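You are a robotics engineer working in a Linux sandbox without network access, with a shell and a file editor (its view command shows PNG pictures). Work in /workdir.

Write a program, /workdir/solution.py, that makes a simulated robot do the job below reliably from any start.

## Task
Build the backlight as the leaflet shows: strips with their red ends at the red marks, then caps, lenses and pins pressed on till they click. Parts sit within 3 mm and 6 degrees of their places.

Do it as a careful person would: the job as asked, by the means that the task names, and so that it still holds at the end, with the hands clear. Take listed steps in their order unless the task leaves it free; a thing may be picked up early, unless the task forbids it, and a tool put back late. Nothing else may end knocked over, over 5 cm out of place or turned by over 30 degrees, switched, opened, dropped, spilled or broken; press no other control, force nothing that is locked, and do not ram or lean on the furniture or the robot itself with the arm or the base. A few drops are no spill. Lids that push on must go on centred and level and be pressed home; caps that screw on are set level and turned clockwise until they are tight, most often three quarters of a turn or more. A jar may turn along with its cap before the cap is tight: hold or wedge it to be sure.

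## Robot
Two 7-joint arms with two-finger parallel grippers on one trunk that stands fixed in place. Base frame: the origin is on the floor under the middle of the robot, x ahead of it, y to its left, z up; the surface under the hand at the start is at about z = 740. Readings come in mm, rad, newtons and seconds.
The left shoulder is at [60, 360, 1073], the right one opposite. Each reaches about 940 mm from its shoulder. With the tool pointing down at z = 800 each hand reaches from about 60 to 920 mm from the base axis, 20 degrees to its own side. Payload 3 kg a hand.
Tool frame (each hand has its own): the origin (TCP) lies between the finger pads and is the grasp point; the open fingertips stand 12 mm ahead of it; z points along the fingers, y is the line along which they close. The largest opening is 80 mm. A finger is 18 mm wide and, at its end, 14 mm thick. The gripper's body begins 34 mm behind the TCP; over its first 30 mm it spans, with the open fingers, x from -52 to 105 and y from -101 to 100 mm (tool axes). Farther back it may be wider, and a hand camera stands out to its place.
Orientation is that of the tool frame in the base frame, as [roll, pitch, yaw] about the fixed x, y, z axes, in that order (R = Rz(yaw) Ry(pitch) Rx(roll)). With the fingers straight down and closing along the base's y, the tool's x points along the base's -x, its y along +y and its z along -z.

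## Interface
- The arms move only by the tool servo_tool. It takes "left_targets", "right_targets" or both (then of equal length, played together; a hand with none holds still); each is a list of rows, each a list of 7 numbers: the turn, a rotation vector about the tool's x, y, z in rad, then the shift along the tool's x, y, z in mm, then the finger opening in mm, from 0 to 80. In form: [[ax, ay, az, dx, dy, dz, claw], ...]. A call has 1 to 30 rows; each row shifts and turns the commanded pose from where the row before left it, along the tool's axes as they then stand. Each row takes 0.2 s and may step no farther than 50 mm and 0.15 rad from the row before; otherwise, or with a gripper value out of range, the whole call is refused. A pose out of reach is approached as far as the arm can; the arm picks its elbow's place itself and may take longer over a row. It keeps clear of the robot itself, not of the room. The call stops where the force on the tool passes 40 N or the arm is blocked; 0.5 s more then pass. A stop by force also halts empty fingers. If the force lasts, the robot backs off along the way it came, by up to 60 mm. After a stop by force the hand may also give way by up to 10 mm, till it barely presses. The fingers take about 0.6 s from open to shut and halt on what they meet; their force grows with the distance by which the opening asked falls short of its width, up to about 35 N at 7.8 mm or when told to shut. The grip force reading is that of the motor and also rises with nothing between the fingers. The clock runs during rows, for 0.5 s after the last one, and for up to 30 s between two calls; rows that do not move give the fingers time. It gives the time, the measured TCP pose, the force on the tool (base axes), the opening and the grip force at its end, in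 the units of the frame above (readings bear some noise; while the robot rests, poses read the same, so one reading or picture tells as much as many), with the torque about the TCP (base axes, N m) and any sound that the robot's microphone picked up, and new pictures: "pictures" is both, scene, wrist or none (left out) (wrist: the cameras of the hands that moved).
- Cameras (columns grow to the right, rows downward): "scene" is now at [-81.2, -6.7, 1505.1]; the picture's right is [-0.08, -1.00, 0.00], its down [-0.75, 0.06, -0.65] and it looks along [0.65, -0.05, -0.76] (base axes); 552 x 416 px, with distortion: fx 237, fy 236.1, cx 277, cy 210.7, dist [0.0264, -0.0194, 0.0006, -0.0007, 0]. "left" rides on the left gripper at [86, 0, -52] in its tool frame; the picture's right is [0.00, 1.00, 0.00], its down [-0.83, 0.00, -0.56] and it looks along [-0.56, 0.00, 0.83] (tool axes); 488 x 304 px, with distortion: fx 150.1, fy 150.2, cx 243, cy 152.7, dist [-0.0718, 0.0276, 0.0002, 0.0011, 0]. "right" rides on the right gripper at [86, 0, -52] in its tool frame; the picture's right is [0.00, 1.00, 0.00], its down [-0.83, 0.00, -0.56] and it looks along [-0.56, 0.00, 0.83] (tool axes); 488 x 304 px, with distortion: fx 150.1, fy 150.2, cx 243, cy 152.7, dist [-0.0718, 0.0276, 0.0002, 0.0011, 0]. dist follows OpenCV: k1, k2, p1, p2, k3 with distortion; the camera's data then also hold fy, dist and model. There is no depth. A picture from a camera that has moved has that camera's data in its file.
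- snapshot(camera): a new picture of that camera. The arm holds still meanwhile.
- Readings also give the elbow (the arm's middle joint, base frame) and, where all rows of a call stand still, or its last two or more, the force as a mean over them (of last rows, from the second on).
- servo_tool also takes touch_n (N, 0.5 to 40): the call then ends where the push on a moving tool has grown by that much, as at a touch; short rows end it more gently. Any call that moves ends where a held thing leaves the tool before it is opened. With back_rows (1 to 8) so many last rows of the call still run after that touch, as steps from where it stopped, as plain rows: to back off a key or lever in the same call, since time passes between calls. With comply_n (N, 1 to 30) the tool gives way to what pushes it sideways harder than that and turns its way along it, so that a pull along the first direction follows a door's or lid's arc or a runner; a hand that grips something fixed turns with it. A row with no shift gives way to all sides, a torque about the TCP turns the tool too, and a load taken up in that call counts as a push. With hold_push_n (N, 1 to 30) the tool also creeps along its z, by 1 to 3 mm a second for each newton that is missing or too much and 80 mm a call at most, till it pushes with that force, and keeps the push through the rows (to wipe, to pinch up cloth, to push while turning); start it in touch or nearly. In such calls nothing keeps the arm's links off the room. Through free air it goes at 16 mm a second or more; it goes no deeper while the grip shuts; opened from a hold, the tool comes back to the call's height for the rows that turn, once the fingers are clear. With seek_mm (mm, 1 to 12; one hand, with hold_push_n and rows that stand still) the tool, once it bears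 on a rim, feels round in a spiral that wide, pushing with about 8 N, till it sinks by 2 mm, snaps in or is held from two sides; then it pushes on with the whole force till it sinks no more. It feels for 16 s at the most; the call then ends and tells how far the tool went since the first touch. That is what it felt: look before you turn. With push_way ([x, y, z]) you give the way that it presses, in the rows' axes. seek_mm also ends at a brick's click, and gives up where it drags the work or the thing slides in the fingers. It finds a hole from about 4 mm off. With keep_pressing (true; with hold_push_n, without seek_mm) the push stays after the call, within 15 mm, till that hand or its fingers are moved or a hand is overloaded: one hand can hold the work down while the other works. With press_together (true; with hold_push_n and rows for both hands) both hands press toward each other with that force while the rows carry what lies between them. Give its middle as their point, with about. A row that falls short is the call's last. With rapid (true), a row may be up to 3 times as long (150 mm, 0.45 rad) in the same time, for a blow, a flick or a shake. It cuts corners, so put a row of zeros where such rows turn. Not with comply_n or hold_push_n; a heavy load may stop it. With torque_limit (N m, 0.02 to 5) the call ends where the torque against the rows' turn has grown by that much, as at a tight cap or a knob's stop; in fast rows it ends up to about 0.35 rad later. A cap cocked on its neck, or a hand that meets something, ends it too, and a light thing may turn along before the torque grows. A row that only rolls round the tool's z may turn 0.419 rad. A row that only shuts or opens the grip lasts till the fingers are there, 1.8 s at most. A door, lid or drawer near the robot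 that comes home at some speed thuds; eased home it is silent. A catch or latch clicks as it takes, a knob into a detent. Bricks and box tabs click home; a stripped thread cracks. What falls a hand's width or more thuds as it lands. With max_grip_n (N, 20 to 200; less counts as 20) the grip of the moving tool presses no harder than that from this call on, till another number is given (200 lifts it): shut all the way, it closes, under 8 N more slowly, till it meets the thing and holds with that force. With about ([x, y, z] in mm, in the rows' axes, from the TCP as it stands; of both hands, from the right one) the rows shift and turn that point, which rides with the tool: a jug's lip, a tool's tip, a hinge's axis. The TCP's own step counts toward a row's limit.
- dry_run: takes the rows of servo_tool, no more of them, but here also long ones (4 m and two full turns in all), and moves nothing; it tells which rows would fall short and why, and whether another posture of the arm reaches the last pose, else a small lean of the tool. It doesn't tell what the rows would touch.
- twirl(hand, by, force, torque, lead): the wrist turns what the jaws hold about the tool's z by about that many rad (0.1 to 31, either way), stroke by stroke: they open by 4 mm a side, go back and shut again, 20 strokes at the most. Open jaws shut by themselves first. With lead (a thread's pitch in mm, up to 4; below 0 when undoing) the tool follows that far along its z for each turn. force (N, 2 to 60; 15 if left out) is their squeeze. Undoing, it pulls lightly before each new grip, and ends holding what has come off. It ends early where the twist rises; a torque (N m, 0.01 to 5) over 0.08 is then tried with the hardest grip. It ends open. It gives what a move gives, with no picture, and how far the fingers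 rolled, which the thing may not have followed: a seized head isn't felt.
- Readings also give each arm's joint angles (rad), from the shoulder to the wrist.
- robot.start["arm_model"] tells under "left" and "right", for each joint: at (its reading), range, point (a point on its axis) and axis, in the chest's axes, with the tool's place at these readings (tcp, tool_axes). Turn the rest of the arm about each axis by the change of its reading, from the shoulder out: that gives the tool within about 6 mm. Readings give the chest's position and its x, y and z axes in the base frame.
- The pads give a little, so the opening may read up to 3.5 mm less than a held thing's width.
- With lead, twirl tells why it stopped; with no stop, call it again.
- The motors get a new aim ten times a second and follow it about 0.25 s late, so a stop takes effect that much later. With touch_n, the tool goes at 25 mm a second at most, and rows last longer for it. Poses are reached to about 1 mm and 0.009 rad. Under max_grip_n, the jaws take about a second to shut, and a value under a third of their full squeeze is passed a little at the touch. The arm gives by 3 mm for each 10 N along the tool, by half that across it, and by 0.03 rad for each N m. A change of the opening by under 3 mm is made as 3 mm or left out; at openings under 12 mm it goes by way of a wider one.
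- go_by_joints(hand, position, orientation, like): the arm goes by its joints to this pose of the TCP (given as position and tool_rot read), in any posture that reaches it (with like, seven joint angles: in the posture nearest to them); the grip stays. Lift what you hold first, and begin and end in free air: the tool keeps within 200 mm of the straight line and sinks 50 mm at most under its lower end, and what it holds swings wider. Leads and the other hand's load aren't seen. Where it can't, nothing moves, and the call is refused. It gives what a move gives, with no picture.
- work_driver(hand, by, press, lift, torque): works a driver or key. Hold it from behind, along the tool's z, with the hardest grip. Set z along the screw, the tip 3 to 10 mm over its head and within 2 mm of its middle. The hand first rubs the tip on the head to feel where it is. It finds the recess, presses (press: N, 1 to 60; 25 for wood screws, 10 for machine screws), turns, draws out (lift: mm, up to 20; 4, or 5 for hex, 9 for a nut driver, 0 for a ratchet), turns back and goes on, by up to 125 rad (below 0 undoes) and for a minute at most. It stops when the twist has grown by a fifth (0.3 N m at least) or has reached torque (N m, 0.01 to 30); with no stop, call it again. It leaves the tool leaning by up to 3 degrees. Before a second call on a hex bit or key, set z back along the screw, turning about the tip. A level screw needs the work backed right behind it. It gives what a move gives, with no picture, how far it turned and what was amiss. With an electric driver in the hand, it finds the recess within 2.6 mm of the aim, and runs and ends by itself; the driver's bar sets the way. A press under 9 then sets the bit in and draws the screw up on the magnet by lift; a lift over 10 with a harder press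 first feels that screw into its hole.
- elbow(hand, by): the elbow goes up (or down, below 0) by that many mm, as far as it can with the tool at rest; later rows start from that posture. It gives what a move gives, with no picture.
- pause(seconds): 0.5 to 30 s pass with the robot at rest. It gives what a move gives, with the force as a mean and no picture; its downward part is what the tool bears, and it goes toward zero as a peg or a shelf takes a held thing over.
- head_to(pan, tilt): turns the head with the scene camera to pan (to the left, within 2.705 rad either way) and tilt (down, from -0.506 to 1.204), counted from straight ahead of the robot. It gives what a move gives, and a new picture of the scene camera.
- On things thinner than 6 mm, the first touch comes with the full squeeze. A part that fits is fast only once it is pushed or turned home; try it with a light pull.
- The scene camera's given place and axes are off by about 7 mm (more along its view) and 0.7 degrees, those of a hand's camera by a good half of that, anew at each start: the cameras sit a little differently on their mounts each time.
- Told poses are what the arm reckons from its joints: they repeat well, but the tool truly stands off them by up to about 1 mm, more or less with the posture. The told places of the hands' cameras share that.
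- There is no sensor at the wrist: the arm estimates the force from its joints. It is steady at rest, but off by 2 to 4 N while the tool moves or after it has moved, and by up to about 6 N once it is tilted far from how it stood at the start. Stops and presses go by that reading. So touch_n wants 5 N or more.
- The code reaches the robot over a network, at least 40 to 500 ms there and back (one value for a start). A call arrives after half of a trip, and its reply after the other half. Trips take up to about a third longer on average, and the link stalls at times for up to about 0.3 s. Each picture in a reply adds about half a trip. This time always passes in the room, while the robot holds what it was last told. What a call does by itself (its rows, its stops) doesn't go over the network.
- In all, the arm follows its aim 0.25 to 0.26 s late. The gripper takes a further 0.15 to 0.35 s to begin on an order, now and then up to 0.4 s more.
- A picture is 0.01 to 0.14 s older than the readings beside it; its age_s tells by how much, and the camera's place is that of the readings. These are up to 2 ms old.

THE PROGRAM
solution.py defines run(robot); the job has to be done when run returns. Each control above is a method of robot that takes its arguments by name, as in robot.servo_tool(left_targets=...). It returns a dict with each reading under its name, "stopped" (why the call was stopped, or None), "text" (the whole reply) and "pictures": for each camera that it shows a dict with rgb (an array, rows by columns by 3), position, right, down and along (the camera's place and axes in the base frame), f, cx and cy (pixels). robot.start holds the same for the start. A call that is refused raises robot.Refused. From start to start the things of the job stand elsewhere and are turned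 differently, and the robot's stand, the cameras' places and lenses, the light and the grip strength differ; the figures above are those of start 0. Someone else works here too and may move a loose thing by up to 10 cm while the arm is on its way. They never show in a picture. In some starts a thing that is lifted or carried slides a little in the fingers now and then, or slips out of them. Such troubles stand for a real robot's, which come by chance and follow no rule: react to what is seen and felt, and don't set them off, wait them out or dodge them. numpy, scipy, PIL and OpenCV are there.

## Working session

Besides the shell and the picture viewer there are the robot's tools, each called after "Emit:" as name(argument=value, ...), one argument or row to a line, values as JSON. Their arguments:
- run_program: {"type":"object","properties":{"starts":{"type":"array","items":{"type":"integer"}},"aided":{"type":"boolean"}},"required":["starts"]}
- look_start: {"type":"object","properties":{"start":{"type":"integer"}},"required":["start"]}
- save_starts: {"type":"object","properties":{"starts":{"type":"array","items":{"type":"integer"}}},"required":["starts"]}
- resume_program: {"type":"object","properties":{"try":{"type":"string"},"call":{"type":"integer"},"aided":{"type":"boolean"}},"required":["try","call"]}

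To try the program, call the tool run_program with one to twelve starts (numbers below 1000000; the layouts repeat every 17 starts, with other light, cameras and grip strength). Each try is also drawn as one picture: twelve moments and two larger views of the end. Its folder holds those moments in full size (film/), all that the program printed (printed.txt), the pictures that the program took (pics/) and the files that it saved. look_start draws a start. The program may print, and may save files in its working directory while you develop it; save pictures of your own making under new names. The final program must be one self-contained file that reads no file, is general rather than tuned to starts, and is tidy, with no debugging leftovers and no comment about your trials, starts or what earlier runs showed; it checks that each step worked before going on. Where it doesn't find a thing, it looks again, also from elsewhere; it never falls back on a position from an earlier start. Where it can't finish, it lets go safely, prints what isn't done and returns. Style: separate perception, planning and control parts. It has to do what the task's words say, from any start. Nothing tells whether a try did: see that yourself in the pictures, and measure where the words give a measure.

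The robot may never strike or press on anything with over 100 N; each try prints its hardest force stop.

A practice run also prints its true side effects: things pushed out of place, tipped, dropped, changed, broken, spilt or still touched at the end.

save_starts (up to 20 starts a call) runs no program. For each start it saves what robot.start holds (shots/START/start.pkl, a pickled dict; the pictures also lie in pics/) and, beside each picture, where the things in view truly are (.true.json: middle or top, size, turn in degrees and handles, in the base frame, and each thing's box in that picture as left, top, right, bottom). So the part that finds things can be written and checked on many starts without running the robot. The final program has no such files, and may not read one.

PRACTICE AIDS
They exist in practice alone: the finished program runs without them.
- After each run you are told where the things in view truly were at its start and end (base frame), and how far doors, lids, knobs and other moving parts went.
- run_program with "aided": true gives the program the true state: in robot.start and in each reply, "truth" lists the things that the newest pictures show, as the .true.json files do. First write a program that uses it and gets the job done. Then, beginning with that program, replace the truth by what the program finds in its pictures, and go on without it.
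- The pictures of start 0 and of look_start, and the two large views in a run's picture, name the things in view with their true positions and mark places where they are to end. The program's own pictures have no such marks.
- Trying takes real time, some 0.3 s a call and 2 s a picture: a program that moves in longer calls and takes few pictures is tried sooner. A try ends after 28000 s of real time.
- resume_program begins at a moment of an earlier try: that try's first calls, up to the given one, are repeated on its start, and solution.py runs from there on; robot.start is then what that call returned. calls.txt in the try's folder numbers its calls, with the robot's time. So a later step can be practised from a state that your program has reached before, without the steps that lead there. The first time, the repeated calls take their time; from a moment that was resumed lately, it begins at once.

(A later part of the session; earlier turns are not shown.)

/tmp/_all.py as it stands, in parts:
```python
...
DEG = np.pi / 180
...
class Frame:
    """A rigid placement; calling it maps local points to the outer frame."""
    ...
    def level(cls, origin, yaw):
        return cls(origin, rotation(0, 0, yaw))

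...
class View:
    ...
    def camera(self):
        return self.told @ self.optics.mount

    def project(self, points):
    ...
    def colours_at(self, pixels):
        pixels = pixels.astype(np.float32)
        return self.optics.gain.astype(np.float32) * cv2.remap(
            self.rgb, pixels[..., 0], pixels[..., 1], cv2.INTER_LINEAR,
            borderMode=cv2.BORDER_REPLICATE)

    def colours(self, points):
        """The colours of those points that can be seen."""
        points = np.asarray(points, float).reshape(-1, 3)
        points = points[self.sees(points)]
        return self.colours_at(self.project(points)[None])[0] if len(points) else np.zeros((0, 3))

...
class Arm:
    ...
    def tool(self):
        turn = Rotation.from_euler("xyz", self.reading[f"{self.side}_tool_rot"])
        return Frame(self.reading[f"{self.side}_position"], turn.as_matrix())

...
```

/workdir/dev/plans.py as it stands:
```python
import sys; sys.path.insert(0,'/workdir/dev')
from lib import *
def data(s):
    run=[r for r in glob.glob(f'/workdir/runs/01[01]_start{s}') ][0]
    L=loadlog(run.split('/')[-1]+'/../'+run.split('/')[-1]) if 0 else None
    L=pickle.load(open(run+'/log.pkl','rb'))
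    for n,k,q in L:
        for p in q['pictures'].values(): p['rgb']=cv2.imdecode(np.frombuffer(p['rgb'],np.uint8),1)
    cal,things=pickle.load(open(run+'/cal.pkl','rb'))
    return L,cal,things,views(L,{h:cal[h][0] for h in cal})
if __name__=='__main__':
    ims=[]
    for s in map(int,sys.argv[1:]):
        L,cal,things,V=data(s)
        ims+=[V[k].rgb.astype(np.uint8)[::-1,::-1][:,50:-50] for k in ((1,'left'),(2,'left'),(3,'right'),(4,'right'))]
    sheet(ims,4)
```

View /workdir/v/a.png

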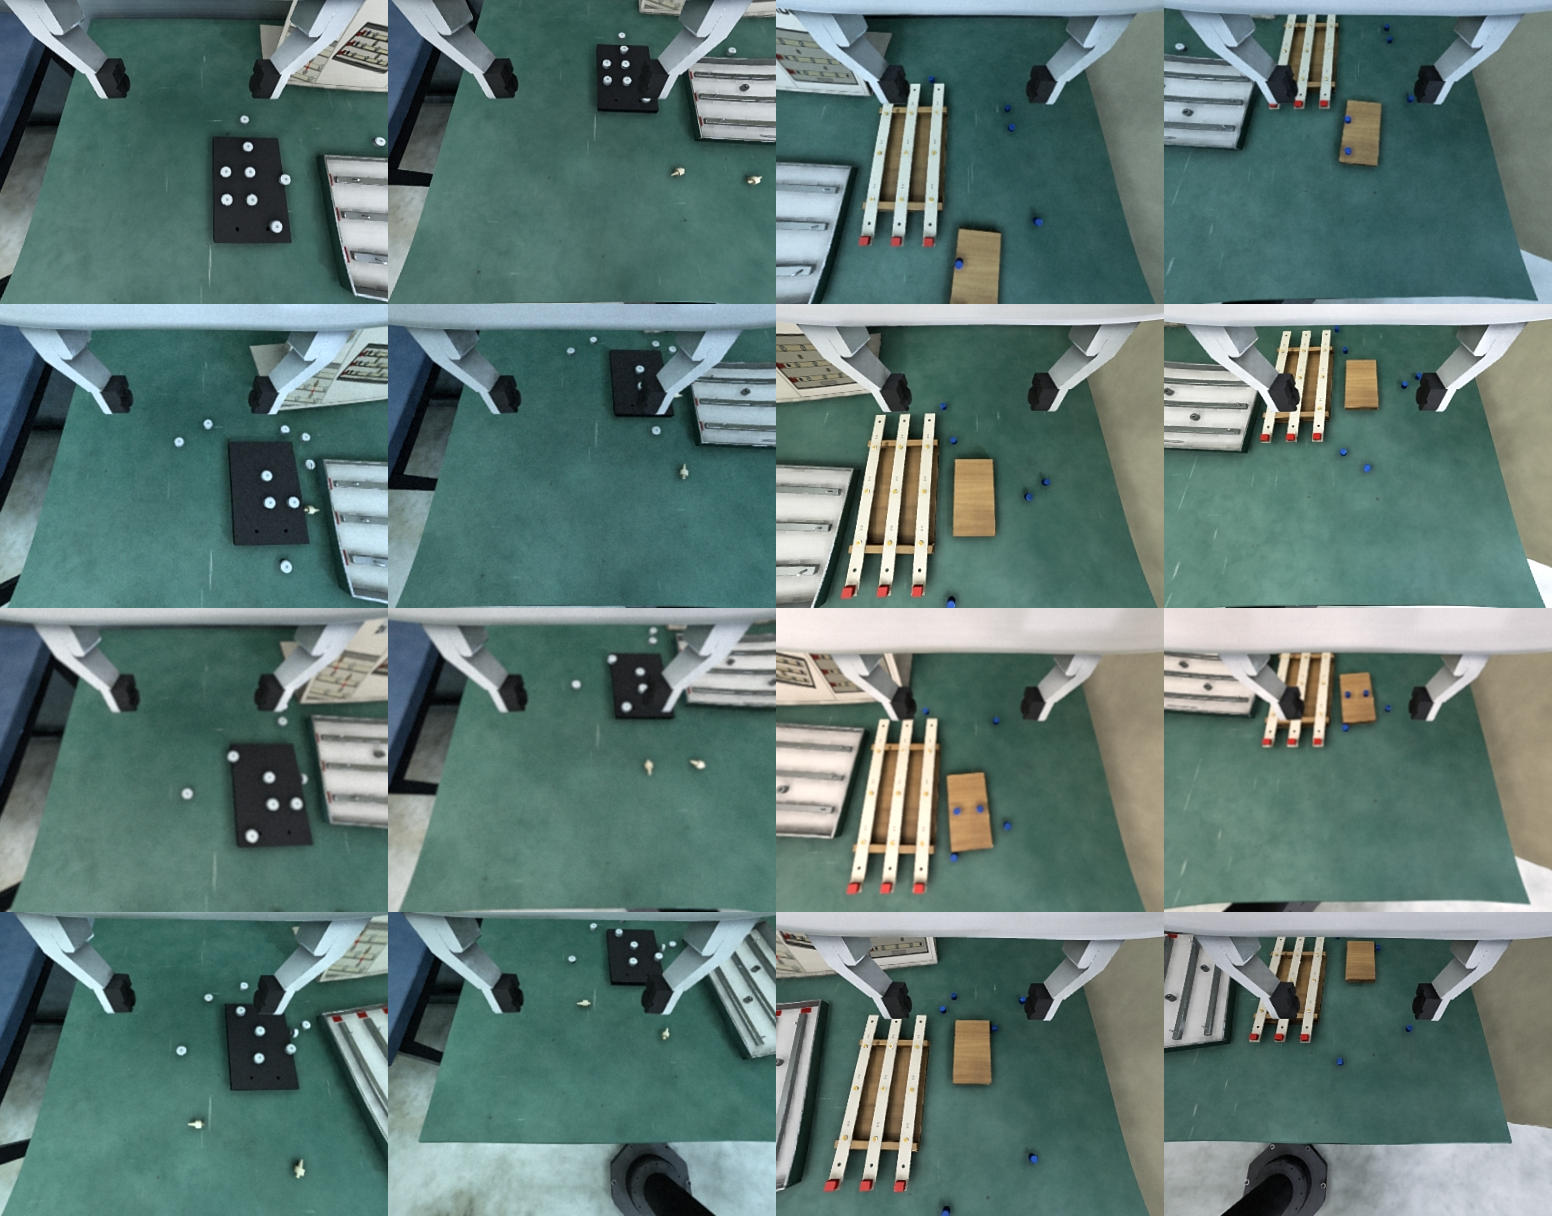

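```bash
cd /workdir && cat > /tmp/q.py <<'E'
import sys; sys.path.insert(0,'/workdir/dev')
from plans import *
S={}
for s in [0,1,2,4,5,6,7,8,9,10,12,13,14,15,16]:
    L,cal,things,V=data(s)
    for h in ('left','right'):
        vs=[v for (i,hh),v in V.items() if hh==h and i>0]
        g=cal[h][0].gain
        P=[np.median(v.colours_at(v.project(v.tool([(32,y,-38) for y in range(-50,51,5)]))[None])[0],0) for v in vs[:3]]
        S.setdefault('palm',[]).extend(P)
        for v in vs[:3]:
            c=v.rgb.reshape(-1,3)*g; tab=np.median(c[(c[:,0]<.8*c[:,1])&(c[:,2]<1.1*c[:,1])&(c[:,1]>40)],0); S.setdefault('table',[]).append(tab)
            for t in things:
                f=Frame.level((*t['centre'][:2],t['foot_top_z'][1]),t['yaw']*DEG); n=t['name']
                pts={'diode lens':[(5,0,0)],'retaining cap':[(0,0,0)],'support pin':[(-3,0,-3)],'lens holder':[(0,-80,0),(50,80,0),(-50,0,0)],'cap board':[(0,0,0),(20,50,0),(-20,-50,0)],'diode strip':[(-20,0,-7),(20,0,-7),(105,0,-7)],'strip rest':[(25,0,-10),(-25,0,-10)],'backlight chassis':[(0,30,-15),(0,-30,-15)]}.get(n)
                if pts and np.linalg.norm(f.origin-v.camera.origin)<420 and (t['tilt']==0)!=(n=='support pin'):
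                    cc=v.colours(f(pts))
                    if len(cc): S.setdefault(n,[]).append(np.r_[np.median(cc,0),tab[1]])
                    if n=='diode strip':
                        for nm,p in (('plug',(-142,0,0)),('diode',(0,0,-4))):
                            cc=v.colours(f([p]))
                            if len(cc): S.setdefault(nm,[]).append(np.r_[cc[0],tab[1]])
for n,a in S.items():
    a=np.array(a); q=(1,10,50,90,99)
    print(f'{n:18}',len(a),'R/G',np.percentile(a[:,0]/a[:,1],q),'B/G',np.percentile(a[:,2]/a[:,1],q),'G',np.percentile(a[:,1],q).round(),'G/tab',np.percentile(a[:,1]/a[:,-1],q) if a.shape[1]>3 else '')
E
python3 /tmp/q.py
```

```text
palm               90 R/G [0.63 0.66 0.85 1.   1.03] B/G [0.86 0.9  0.94 1.03 1.07] G [ 64.  76.  96. 163. 207.] G/tab 
table              90 R/G [0.62 0.65 0.67 0.7  0.72] B/G [0.9  0.91 0.92 0.94 0.95] G [ 80.  88. 106. 116. 123.] G/tab 
diode lens         258 R/G [0.9  0.94 0.96 0.97 0.98] B/G [0.99 1.   1.02 1.03 1.04] G [154. 195. 220. 237. 250.] G/tab [1.47 1.85 2.08 2.23 2.32]
lens holder        42 R/G [0.88 0.92 0.95 0.99 1.01] B/G [1.01 1.03 1.06 1.1  1.17] G [25. 32. 40. 49. 55.] G/tab [0.23 0.3  0.4  0.45 0.46]
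support pin        61 R/G [0.8  0.94 1.02 1.04 1.05] B/G [0.77 0.86 0.9  0.92 0.95] G [ 64. 141. 192. 226. 245.] G/tab [0.64 1.39 1.79 2.11 2.21]
backlight chassis  33 R/G [0.99 1.   1.   1.   1.01] B/G [1.   1.   1.   1.01 1.01] G [179. 186. 202. 220. 240.] G/tab [1.76 1.8  1.94 2.02 2.46]
diode strip        141 R/G [1.   1.01 1.01 1.02 1.03] B/G [0.9  0.91 0.93 0.94 0.95] G [158. 172. 193. 220. 229.] G/tab [1.48 1.64 1.89 2.27 2.44]
plug               128 R/G [2.61 2.8  3.87 5.13 6.07] B/G [0.77 0.83 0.93 0.98 1.02] G [26. 34. 48. 73. 86.] G/tab [0.27 0.31 0.46 0.83 0.89]
diode              133 R/G [1.06 1.08 1.13 1.19 1.23] B/G [0.36 0.51 0.68 0.81 0.85] G [143. 154. 177. 205. 222.] G/tab [1.43 1.47 1.77 2.15 2.27]
strip rest         48 R/G [1.08 1.2  1.26 1.28 1.29] B/G [0.63 0.63 0.66 0.75 0.84] G [ 79.  86. 102. 127. 177.] G/tab [0.78 0.82 1.   1.31 1.6 ]
retaining cap      137 R/G [0.34 0.4  0.49 0.64 0.85] B/G [1.64 1.9  2.11 2.23 2.33] G [ 46.  54.  72.  86. 101.] G/tab [0.46 0.53 0.74 0.92 1.15]
cap board          26 R/G [1.22 1.24 1.26 1.27 1.28] B/G [0.65 0.66 0.68 0.74 0.78] G [102. 112. 124. 139. 144.] G/tab [1.03 1.09 1.29 1.5  1.6 ]
```

```bash
cd /workdir; ls -la . src dev runs; wc -l src/*.py dev/*.py; cat src/a_geometry.py src/b1_view.py
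```

```text
.:
total 80
drwxr-xr-x 10 agent agent  4096 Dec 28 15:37 .
drwxr-xr-x 22 root  root   4096 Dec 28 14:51 ..
drwxr-xr-x  2 agent agent  4096 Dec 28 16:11 __pycache__
drwxr-xr-x  2 agent agent  4096 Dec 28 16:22 dev
drwxr-xr-x  2 agent agent  4096 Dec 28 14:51 pics
drwxr-xr-x 26 agent agent  4096 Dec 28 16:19 runs
drwxr-xr-x 19 agent agent  4096 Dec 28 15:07 shots
-rw-r--r--  1 agent agent 38709 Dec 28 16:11 solution.py
drwxr-xr-x  2 agent agent  4096 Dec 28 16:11 src
drwxr-xr-x  3 agent agent  4096 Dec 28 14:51 start0
drwxr-xr-x  2 agent agent  4096 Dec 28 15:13 v

dev:
total 108
drwxr-xr-x  2 agent agent 4096 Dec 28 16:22 .
drwxr-xr-x 10 agent agent 4096 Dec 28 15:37 ..
-rw-r--r--  1 agent agent 2619 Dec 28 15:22 base0.py
-rw-r--r--  1 agent agent 1134 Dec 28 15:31 c1.py
-rw-r--r--  1 agent agent  675 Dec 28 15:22 cal5L.pkl
-rw-r--r--  1 agent agent 1166 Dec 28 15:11 e1.py
-rw-r--r--  1 agent agent 2658 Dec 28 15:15 e2.py
-rw-r--r--  1 agent agent 1291 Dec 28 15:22 e3.py
-rw-r--r--  1 agent agent 2492 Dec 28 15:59 harness.py
-rw-r--r--  1 agent agent 3549 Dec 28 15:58 lib.py
-rw-r--r--  1 agent agent  566 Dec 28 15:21 m1.py
-rw-r--r--  1 agent agent 1563 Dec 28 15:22 m2.py
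-rw-r--r--  1 agent agent  409 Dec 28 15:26 m3.py
-rw-r--r--  1 agent agent 1061 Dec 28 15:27 m4.py
-rw-r--r--  1 agent agent  832 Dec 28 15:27 m5.py
-rw-r--r--  1 agent agent 1572 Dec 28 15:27 m6.py
-rw-r--r--  1 agent agent 1362 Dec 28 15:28 m7.py
-rwxr-xr-x  1 agent agent  189 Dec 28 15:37 mk.sh
-rw-r--r--  1 agent agent  863 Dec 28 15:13 mont.py
-rw-r--r--  1 agent agent  738 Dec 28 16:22 plans.py
-rw-r--r--  1 agent agent 1102 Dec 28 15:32 t1.py
-rw-r--r--  1 agent agent 4744 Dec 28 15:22 vis0.py
-rw-r--r--  1 agent agent 2540 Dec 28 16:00 x0.py
-rw-r--r--  1 agent agent 3231 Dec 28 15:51 x1.py
-rw-r--r--  1 agent agent 1988 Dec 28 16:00 x2.py
-rw-r--r--  1 agent agent 2805 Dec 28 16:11 x3.py

runs:
total 104
drwxr-xr-x 26 agent agent 4096 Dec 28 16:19 .
drwxr-xr-x 10 agent agent 4096 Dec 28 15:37 ..
drwxr-xr-x  3 agent agent 4096 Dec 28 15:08 002_start4
drwxr-xr-x  4 agent agent 4096 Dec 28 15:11 003_start1
drwxr-xr-x  4 agent agent 4096 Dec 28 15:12 004_start0
drwxr-xr-x  4 agent agent 4096 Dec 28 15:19 005_start3
drwxr-xr-x  4 agent agent 4096 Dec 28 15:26 006_start3
drwxr-xr-x  4 agent agent 4096 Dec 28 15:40 007_start3
drwxr-xr-x  4 agent agent 4096 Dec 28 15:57 008_start3
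drwxr-xr-x  4 agent agent 4096 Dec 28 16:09 009_start3
drwxr-xr-x  4 agent agent 4096 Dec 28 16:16 010_start1
drwxr-xr-x  4 agent agent 4096 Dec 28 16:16 010_start14
drwxr-xr-x  4 agent agent 4096 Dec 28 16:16 010_start16
drwxr-xr-x  4 agent agent 4096 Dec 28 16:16 010_start2
drwxr-xr-x  4 agent agent 4096 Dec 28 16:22 011_start0
drwxr-xr-x  4 agent agent 4096 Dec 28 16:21 011_start10
drwxr-xr-x  4 agent agent 4096 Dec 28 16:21 011_start11
drwxr-xr-x  4 agent agent 4096 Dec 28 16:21 011_start12
drwxr-xr-x  4 agent agent 4096 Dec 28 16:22 011_start13
drwxr-xr-x  4 agent agent 4096 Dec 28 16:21 011_start15
drwxr-xr-x  4 agent agent 4096 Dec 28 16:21 011_start4
drwxr-xr-x  4 agent agent 4096 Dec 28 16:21 011_start5
drwxr-xr-x  4 agent agent 4096 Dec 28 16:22 011_start6
drwxr-xr-x  4 agent agent 4096 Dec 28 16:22 011_start7
drwxr-xr-x  4 agent agent 4096 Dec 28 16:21 011_start8
drwxr-xr-x  4 agent agent 4096 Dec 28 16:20 011_start9

src:
total 48
drwxr-xr-x  2 agent agent  4096 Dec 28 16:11 .
drwxr-xr-x 10 agent agent  4096 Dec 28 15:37 ..
-rw-r--r--  1 agent agent  4720 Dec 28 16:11 a_geometry.py
-rw-r--r--  1 agent agent 12206 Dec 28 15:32 b1_view.py
-rw-r--r--  1 agent agent  5191 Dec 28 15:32 b2_chassis.py
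-rw-r--r--  1 agent agent  2500 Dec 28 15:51 c1_reach.py
-rw-r--r--  1 agent agent  2787 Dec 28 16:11 c2_relief.py
-rw-r--r--  1 agent agent  3468 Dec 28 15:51 d_arm.py
  167 src/a_geometry.py
  269 src/b1_view.py
  103 src/b2_chassis.py
   51 src/c1_reach.py
   64 src/c2_relief.py
   77 src/d_arm.py
   52 dev/base0.py
   25 dev/c1.py
   24 dev/e1.py
   64 dev/e2.py
   20 dev/e3.py
   40 dev/harness.py
   63 dev/lib.py
   10 dev/m1.py
   26 dev/m2.py
    8 dev/m3.py
   19 dev/m4.py
   14 dev/m5.py
   25 dev/m6.py
   17 dev/m7.py
   18 dev/mont.py
   16 dev/plans.py
   15 dev/t1.py
   76 dev/vis0.py
   38 dev/x0.py
   57 dev/x1.py
   32 dev/x2.py
   47 dev/x3.py
 1437 total
"""Builds the backlight: three strips, six caps, nine lenses and two pins.

The file has five parts: geometry and the parts' drawings, perception,
planning, control, and the job itself.  Lengths are in mm, angles in rad.
"""
import functools
import itertools
from dataclasses import dataclass, field, replace

import cv2
import numpy as np
from scipy.ndimage import gaussian_filter1d
from scipy.spatial.transform import Rotation

# =============================================================================
# Geometry
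# =============================================================================

UP = np.array([0.0, 0.0, 1.0])
DEG = np.pi / 180


def vec(*values):
    return np.array(values, float)


def unit(vector):
    return vector / (np.linalg.norm(vector, axis=-1, keepdims=True) + 1e-12)


def wrap(angle):
    return (angle + np.pi) % (2 * np.pi) - np.pi


def heading(yaw):
    return vec(np.cos(yaw), np.sin(yaw), 0)


def bearing(vector):
    return float(np.arctan2(vector[1], vector[0]))


def apart(a, b):
    """Distance between two points as seen from above."""
    return float(np.hypot(a[0] - b[0], a[1] - b[1]))


def rotation(*vector):
    return cv2.Rodrigues(vec(*vector))[0]


class Frame:
    """A rigid placement; calling it maps local points to the outer frame."""

    def __init__(self, origin=(0, 0, 0), axes=np.eye(3)):
        self.origin = np.array(origin, float)
        self.axes = np.array(axes, float)

    @classmethod
    def level(cls, origin, yaw):
        return cls(origin, rotation(0, 0, yaw))

    @classmethod
    def nudge(cls, values):
        """Three shifts followed by a rotation vector."""
        return cls(values[:3], rotation(*values[3:6]))

    def __call__(self, points):
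        return np.asarray(points, float) @ self.axes.T + self.origin

    def __matmul__(self, other):
        return Frame(self(other.origin), self.axes @ other.axes)

    def inverse(self):
        return Frame(-self.axes.T @ self.origin, self.axes.T)

    @property
    def yaw(self):
        return bearing(self.axes[:, 0])

    @property
    def axis(self):
        return self.axes[:, 2]


@dataclass(frozen=True)
class Pose:
    """A tool pose with a level closing line.

    yaw is the way the hand camera faces and is not wrapped, so that it also
    tells how far the wrist is wound.  With lean above 0 the fingers point
    ahead and the camera sinks.
    """
    position: np.ndarray
    yaw: float
    lean: float = 0.0

    @property
    def frame(self):
        axes = rotation(0, 0, self.yaw) @ rotation(0, np.pi - self.lean, 0)
        return Frame(self.position, axes)

    @classmethod
    def placing(cls, tool_point, target, yaw, lean=0.0):
        """The pose that brings a point of the tool to the target."""
        return cls(target - cls(np.zeros(3), yaw, lean).frame(tool_point), yaw, lean)

    def moved(self, shift):
        return replace(self, position=self.position + shift)

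    def raised(self, height):
        return self.moved(height * UP)

    def toward(self, other, share):
        return Pose(self.position + share * (other.position - self.position),
                    self.yaw + share * (other.yaw - self.yaw),
                    self.lean + share * (other.lean - self.lean))


# The chassis: origin under its middle, x away from the red marks.
CHASSIS_HALF = (171.8, 103.7)
WALL_HEIGHT = 19.3
WALL_THICKNESS = 3.0
FLOOR_HEIGHT = 5.5
RIB_ROWS = (-60.0, 0.0, 60.0)
RIB_HALF_WIDTH = 6.5
RIB_HEIGHT = 10.3
STUD_HEIGHT = 21.0
MARK_SPAN = (-165.2, -152.0)
MARK_HALF_WIDTH = 10.75
SOCKETS = ((-40.0, 30.0), (40.0, -30.0))
SOCKET_RADIUS = 7.75
SOCKET_BORE = 2.7
SOCKET_HEIGHT = 11.0

# A strip: origin in the middle of its upper face, x away from the red end.
STRIP_HALF = (150.0, 10.0)
STRIP_THICKNESS = 2.0
STRIP_HOLES = (-118.0, 135.0)
HOLE_RADIUS = 2.3
DIODES = (-80.0, 0.0, 80.0)
DIODE_RADIUS = 2.5
DIODE_HEIGHT = 3.0
PLUG_SPAN = (-148.0, -136.0)
PLUG_HALF_WIDTH = 7.0
PLUG_HEIGHT = 6.7

# The gripper, in the tool frame.
CAMERA = vec(86, 0, -52)
CAMERA_GAZE = unit(vec(-0.56, 0, 0.83))
CAMERA_PROFILE = ((32, -62), (68, -62), (88, -49), (105, -63), (105, -90))
FINGER_TIP = 12.0
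FINGER_HALF_WIDTH = 9.0
FINGER_THICKNESS = 14.0


def finger_boxes(opening):
    """Lower and upper corners of the boxes that hold both fingers."""
    gap = opening / 2
    one = [((-FINGER_HALF_WIDTH, gap, -7), (FINGER_HALF_WIDTH, gap + FINGER_THICKNESS, FINGER_TIP)),
           ((-10, gap + 3, -16), (10, gap + 20, -4)),
           ((-11, gap + 5, -40), (11, gap + 27, -14))]
    other = [((a[0], -b[1], a[2]), (b[0], -a[1], b[2])) for a, b in one]
    return np.array(one + other, float)


PALM_BOX = np.array([(-32, -102, -100), (32, 102, -35)], float)


# =============================================================================
# Perception: pictures and outline fitting
# =============================================================================

# Colour mixes in which the inside of an outline is brighter than its outside.
BRIGHT = vec(1, 1, 1) / 3
DARK = -BRIGHT
PALE = vec(1, 0, 0)
RED = vec(1, -0.5, -0.5)
BLUE = vec(-0.5, -0.5, 1)
YELLOW = vec(0.5, 0.5, -1)
NOT_GREEN = vec(2, -1.8, 0)


@dataclass
class Optics:
    """What has been learnt about one camera: its mount error and colour cast."""
    mount: Frame = field(default_factory=Frame)
    gain: np.ndarray = field(default_factory=lambda: np.ones(3))
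    doubt: float = 5.0


class View:
    """One picture of a hand camera, with the tool's pose at that moment."""

    def __init__(self, picture, optics, tool, opening):
        self.rgb = np.asarray(picture["rgb"], np.float32)
        self.optics, self.tool, self.opening = optics, tool, opening
        left, _, right = np.linalg.svd(
            np.array([picture["right"], picture["down"], picture["along"]], float).T)
        self.told = Frame(picture["position"], left @ right)
        self.focal = vec(picture["f"], picture.get("fy", picture["f"]))
        self.centre = vec(picture["cx"], picture["cy"])
        self.distortion = np.asarray(picture.get("dist", np.zeros(5)), float)

    @property
    def camera(self):
        return self.told @ self.optics.mount

    def project(self, points):
        local = self.camera.inverse()(points)
        depth = np.maximum(local[..., 2], 1.0)
        x, y = local[..., 0] / depth, local[..., 1] / depth
        k1, k2, p1, p2, k3 = self.distortion
        r2 = x * x + y * y
        bulge = 1 + r2 * (k1 + r2 * (k2 + r2 * k3))
        bent = np.stack([x * bulge + 2 * p1 * x * y + p2 * (r2 + 2 * x * x),
                         y * bulge + p1 * (r2 + 2 * y * y) + 2 * p2 * x * y], -1)
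        return np.clip(bent * self.focal + self.centre, -1e4, 1e4)

    def sees(self, points, border=3):
        """Which points lie in the picture and are not behind the gripper."""
        pixels = self.project(points)
        size = vec(*self.rgb.shape[1::-1])
        seen = ((pixels > border) & (pixels < size - 1 - border)).all(-1)
        to_tool = self.tool.inverse()
        eye = to_tool(self.camera.origin)
        step = 1 / (to_tool(np.asarray(points, float)[seen]) - eye + 1e-9)
        free = np.ones(len(step), bool)
        for low, high in [*finger_boxes(self.opening), PALM_BOX]:
            a = (low - self.optics.doubt - eye) * step
            b = (high + self.optics.doubt - eye) * step
            enter, leave = np.minimum(a, b).max(-1), np.maximum(a, b).min(-1)
            free &= (enter > leave) | (enter > 1) | (leave < 0)
        seen[seen] = free
        return seen

    def colours_at(self, pixels):
        pixels = pixels.astype(np.float32)
        return self.optics.gain.astype(np.float32) * cv2.remap(
            self.rgb, pixels[..., 0], pixels[..., 1], cv2.INTER_LINEAR,
            borderMode=cv2.BORDER_REPLICATE)

    def colours(self, points):
        """The colours of those points that can be seen."""
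        points = np.asarray(points, float).reshape(-1, 3)
        points = points[self.sees(points)]
        return self.colours_at(self.project(points)[None])[0] if len(points) else np.zeros((0, 3))

    def find_edges(self, points, outline, axes, reach):
        """Searches across an outline for the steepest fall in its colour mix.

        Returns which points are visible, at which an edge was found, the
        outward normals in the picture and the edge's offsets along them.
        """
        pixels = self.project(points)
        along = unit(self.project(points + 0.1 * outline.tangents @ axes.T) - pixels)
        normals = np.stack([-along[:, 1], along[:, 0]], -1)
        steps = np.arange(-reach - 2, reach + 2.01, 0.25)
        colours = self.colours_at(pixels[:, None] + steps[:, None] * normals[:, None])
        profiles = np.einsum("nsc,nc->ns", colours, outline.mixes)
        fall = -4 * gaussian_filter1d(profiles, 2.2, axis=1, order=1)
        fall = np.where(outline.two_way[:, None], abs(fall), fall)
        inner = fall[:, 8:-8]
        peaks = (inner >= fall[:, 7:-9]) & (inner >= fall[:, 9:-7])
        favour = 1 - 0.4 * (steps[8:-8] / reach) ** 2
        best = np.where(peaks, inner * favour, -1).argmax(1)
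        index = np.arange(len(points))
        before, peak, after = (fall[index, best + k] for k in (7, 8, 9))
        offsets = steps[best + 8] + 0.125 * (before - after) / np.minimum(before - 2 * peak + after, -1e-6)
        visible = self.sees(points)
        return visible, visible & peaks[index, best] & (peak > 4.0), normals, offsets


@dataclass
class Outline:
    """Points on a thing's edges, running anticlockwise round the brighter side."""
    points: np.ndarray
    tangents: np.ndarray
    mixes: np.ndarray
    two_way: np.ndarray

    @classmethod
    def of(cls, points, tangents, mix, two_way=False):
        count = len(points)
        return cls(points, unit(tangents), np.tile(mix, (count, 1)), np.full(count, two_way))

    @classmethod
    def join(cls, outlines):
        return cls(*(np.concatenate(column) for column in zip(*(vars(o).values() for o in outlines))))

    @classmethod
    def line(cls, start, end, mix, spacing=3.0, trim=0.0):
        start, end = vec(*start), vec(*end)
        length = np.linalg.norm(end - start)
        shares = np.linspace(trim, length - trim, max(2, round((length - 2 * trim) / spacing) + 1)) / length
        return cls.of(start + shares[:, None] * (end - start), np.tile(end - start, (len(shares), 1)), mix)

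    @classmethod
    def rectangle(cls, xs, ys, z, mix, spacing=3.0, trim=2.0):
        corners = [(xs[0], ys[0], z), (xs[1], ys[0], z), (xs[1], ys[1], z), (xs[0], ys[1], z)]
        return cls.join([cls.line(a, b, mix, spacing, trim)
                         for a, b in zip(corners, corners[1:] + corners[:1])])

    @classmethod
    def circle(cls, centre, radius, mix, count=16):
        spokes = ring(1.0, 0.0, count)
        return cls.of(vec(*centre) + radius * spokes, np.cross(UP, spokes), mix)

    @classmethod
    def silhouette(cls, pieces, eye, mix, spacing=1.5, two_way=False):
        """The outer contour of a union of convex point sets, as seen from eye."""
        ahead = unit(np.concatenate(pieces).mean(0) - eye)
        right = unit(np.cross(ahead, vec(0.36, 0.48, 0.8) if abs(ahead[2]) < 0.4 else vec(1, 0, 0)))
        basis = np.stack([right, np.cross(right, ahead)], -1)

        def flat(points):
            return (100 * (points - eye) @ basis / ((points - eye) @ ahead)[:, None]).astype(np.float32)

        hulls = [piece[cv2.convexHull(flat(piece), returnPoints=False)[:, 0]] for piece in pieces]
        outlines = []
        for hull in hulls:
            loop = np.vstack([hull, hull[:1]])
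            run = np.concatenate([[0], np.linalg.norm(np.diff(flat(loop), axis=0), axis=1).cumsum()])
            at = np.arange(0.01, run[-1], spacing)
            side = np.searchsorted(run, at) - 1
            sides = loop[side + 1] - loop[side]
            points = loop[side] + sides * ((at - run[side]) / (run[side + 1] - run[side]))[:, None]
            keep = np.ones(len(points), bool)
            for other in hulls:
                if other is not hull:
                    polygon = flat(other)
                    keep &= [cv2.pointPolygonTest(polygon, p.tolist(), True) < -0.7 for p in flat(points)]
            outlines.append(cls.of(points[keep], sides[keep], mix, two_way))
        return cls.join(outlines)

    def where(self, keep):
        return Outline(*(column[keep] for column in vars(self).values()))


def ring(radius, height, count=32):
    angles = np.arange(count) * 2 * np.pi / count
    return np.stack([radius * np.cos(angles), radius * np.sin(angles), np.full(count, float(height))], -1)


@dataclass
class Fit:
    values: np.ndarray
    support: float
    count: int


def fit_outline(views, outline_from, place, spread, reaches, start=None):
    """Moves a model until its outline lies on the edges in all the views.

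    outline_from(eye) gives the outline for an eye in the model's frame, and
    place(values, view) the model's frame.  spread is how far each value is
    expected to lie from zero, reaches the search widths in pixels.  The
    result's support is the share of the visible outline that lies on an edge.
    """
    spread = np.asarray(spread, float)
    values = np.zeros(len(spread)) if start is None else np.array(start, float)
    hits = shown = 0
    for reach in reaches:
        slopes, misses, mixes, shown = [], [], [], 0
        for view in views:
            frame = place(values, view)
            outline = outline_from(frame.inverse()(view.camera.origin))
            if not len(outline.points):
                continue
            visible, found, normals, offsets = view.find_edges(frame(outline.points), outline, frame.axes, reach)
            points = outline.points[found]
            base = view.project(frame(points))
            moved = [view.project(place(values + 0.01 * step, view)(points)) for step in np.diag(spread)]
            slopes.append(100 * np.einsum("knc,nc->nk", np.array(moved) - base, normals[found]))
            misses.append(offsets[found])
            mixes.append(outline.mixes[found])
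            shown += visible.sum()
        if sum(map(len, misses)) < 6:
            return Fit(values, 0.0, 0)
        misses = np.concatenate(misses)
        # Blur makes bright things look a little larger; allow for it in each colour mix.
        groups = np.unique(np.concatenate(mixes), axis=0, return_inverse=True)[1].ravel()
        slopes = np.hstack([np.concatenate(slopes), 0.25 * np.eye(groups.max() + 1)[groups]])
        pull = np.zeros(slopes.shape[1])
        pull[:len(spread)] = values / spread
        step = np.zeros(slopes.shape[1])
        for scale in np.geomspace(reach, max(0.35, reach / 6), 5):
            weights = 1 / (1 + ((misses - slopes @ step) / scale) ** 2) / 0.5 ** 2
            weighted = slopes.T * weights
            step = np.linalg.solve(weighted @ slopes + np.eye(len(step)), weighted @ misses - pull)
        values = values + step[:len(spread)] * spread
        hits = int((abs(misses - slopes @ step) < 0.7).sum())
    return Fit(values, hits / max(shown, 1), hits)


class Plan:
    """A view redrawn as seen from straight above, at one height."""

    def __init__(self, view, centre, half, height, grain):
        self.grain = grain
        self.corner = vec(centre[0] - half, centre[1] - half, height)
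        steps = np.arange(0, 2 * half, grain)
        self.points = self.corner + np.stack([*np.meshgrid(steps, steps), np.zeros((len(steps),) * 2)], -1)
        self.seen = view.sees(self.points)
        self.rgb = view.colours_at(view.project(self.points))

    def blobs(self, mask, least=0.0):
        """Connected regions of a mask with at least that many square mm."""
        count, labels, stats, _ = cv2.connectedComponentsWithStats((mask & self.seen).astype(np.uint8))
        whole = cv2.erode(self.seen.astype(np.uint8), np.ones((3, 3), np.uint8), borderValue=0) > 0
        for label in range(1, count):
            left, top, width, height, area = stats[label]
            if area * self.grain ** 2 >= least:
                window = np.s_[top:top + height, left:left + width]
                inside = labels[window] == label
                yield Blob(self.points[window][inside], self.rgb[window][inside],
                           area * self.grain ** 2, whole[window][inside].all())


@dataclass
class Blob:
    points: np.ndarray
    colours: np.ndarray
    area: float
    whole: bool

    @property
    def centre(self):
        return self.points.mean(0)

    def box(self):
        """Centre, yaw of the longer side and both half sizes of the enclosing rectangle."""
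        (x, y), (length, width), angle = cv2.minAreaRect(self.points[:, :2].astype(np.float32))
        if length < width:
            length, width, angle = width, length, angle + 90
        return vec(x, y, self.points[0, 2]), angle * DEG, vec(length, width) / 2
```

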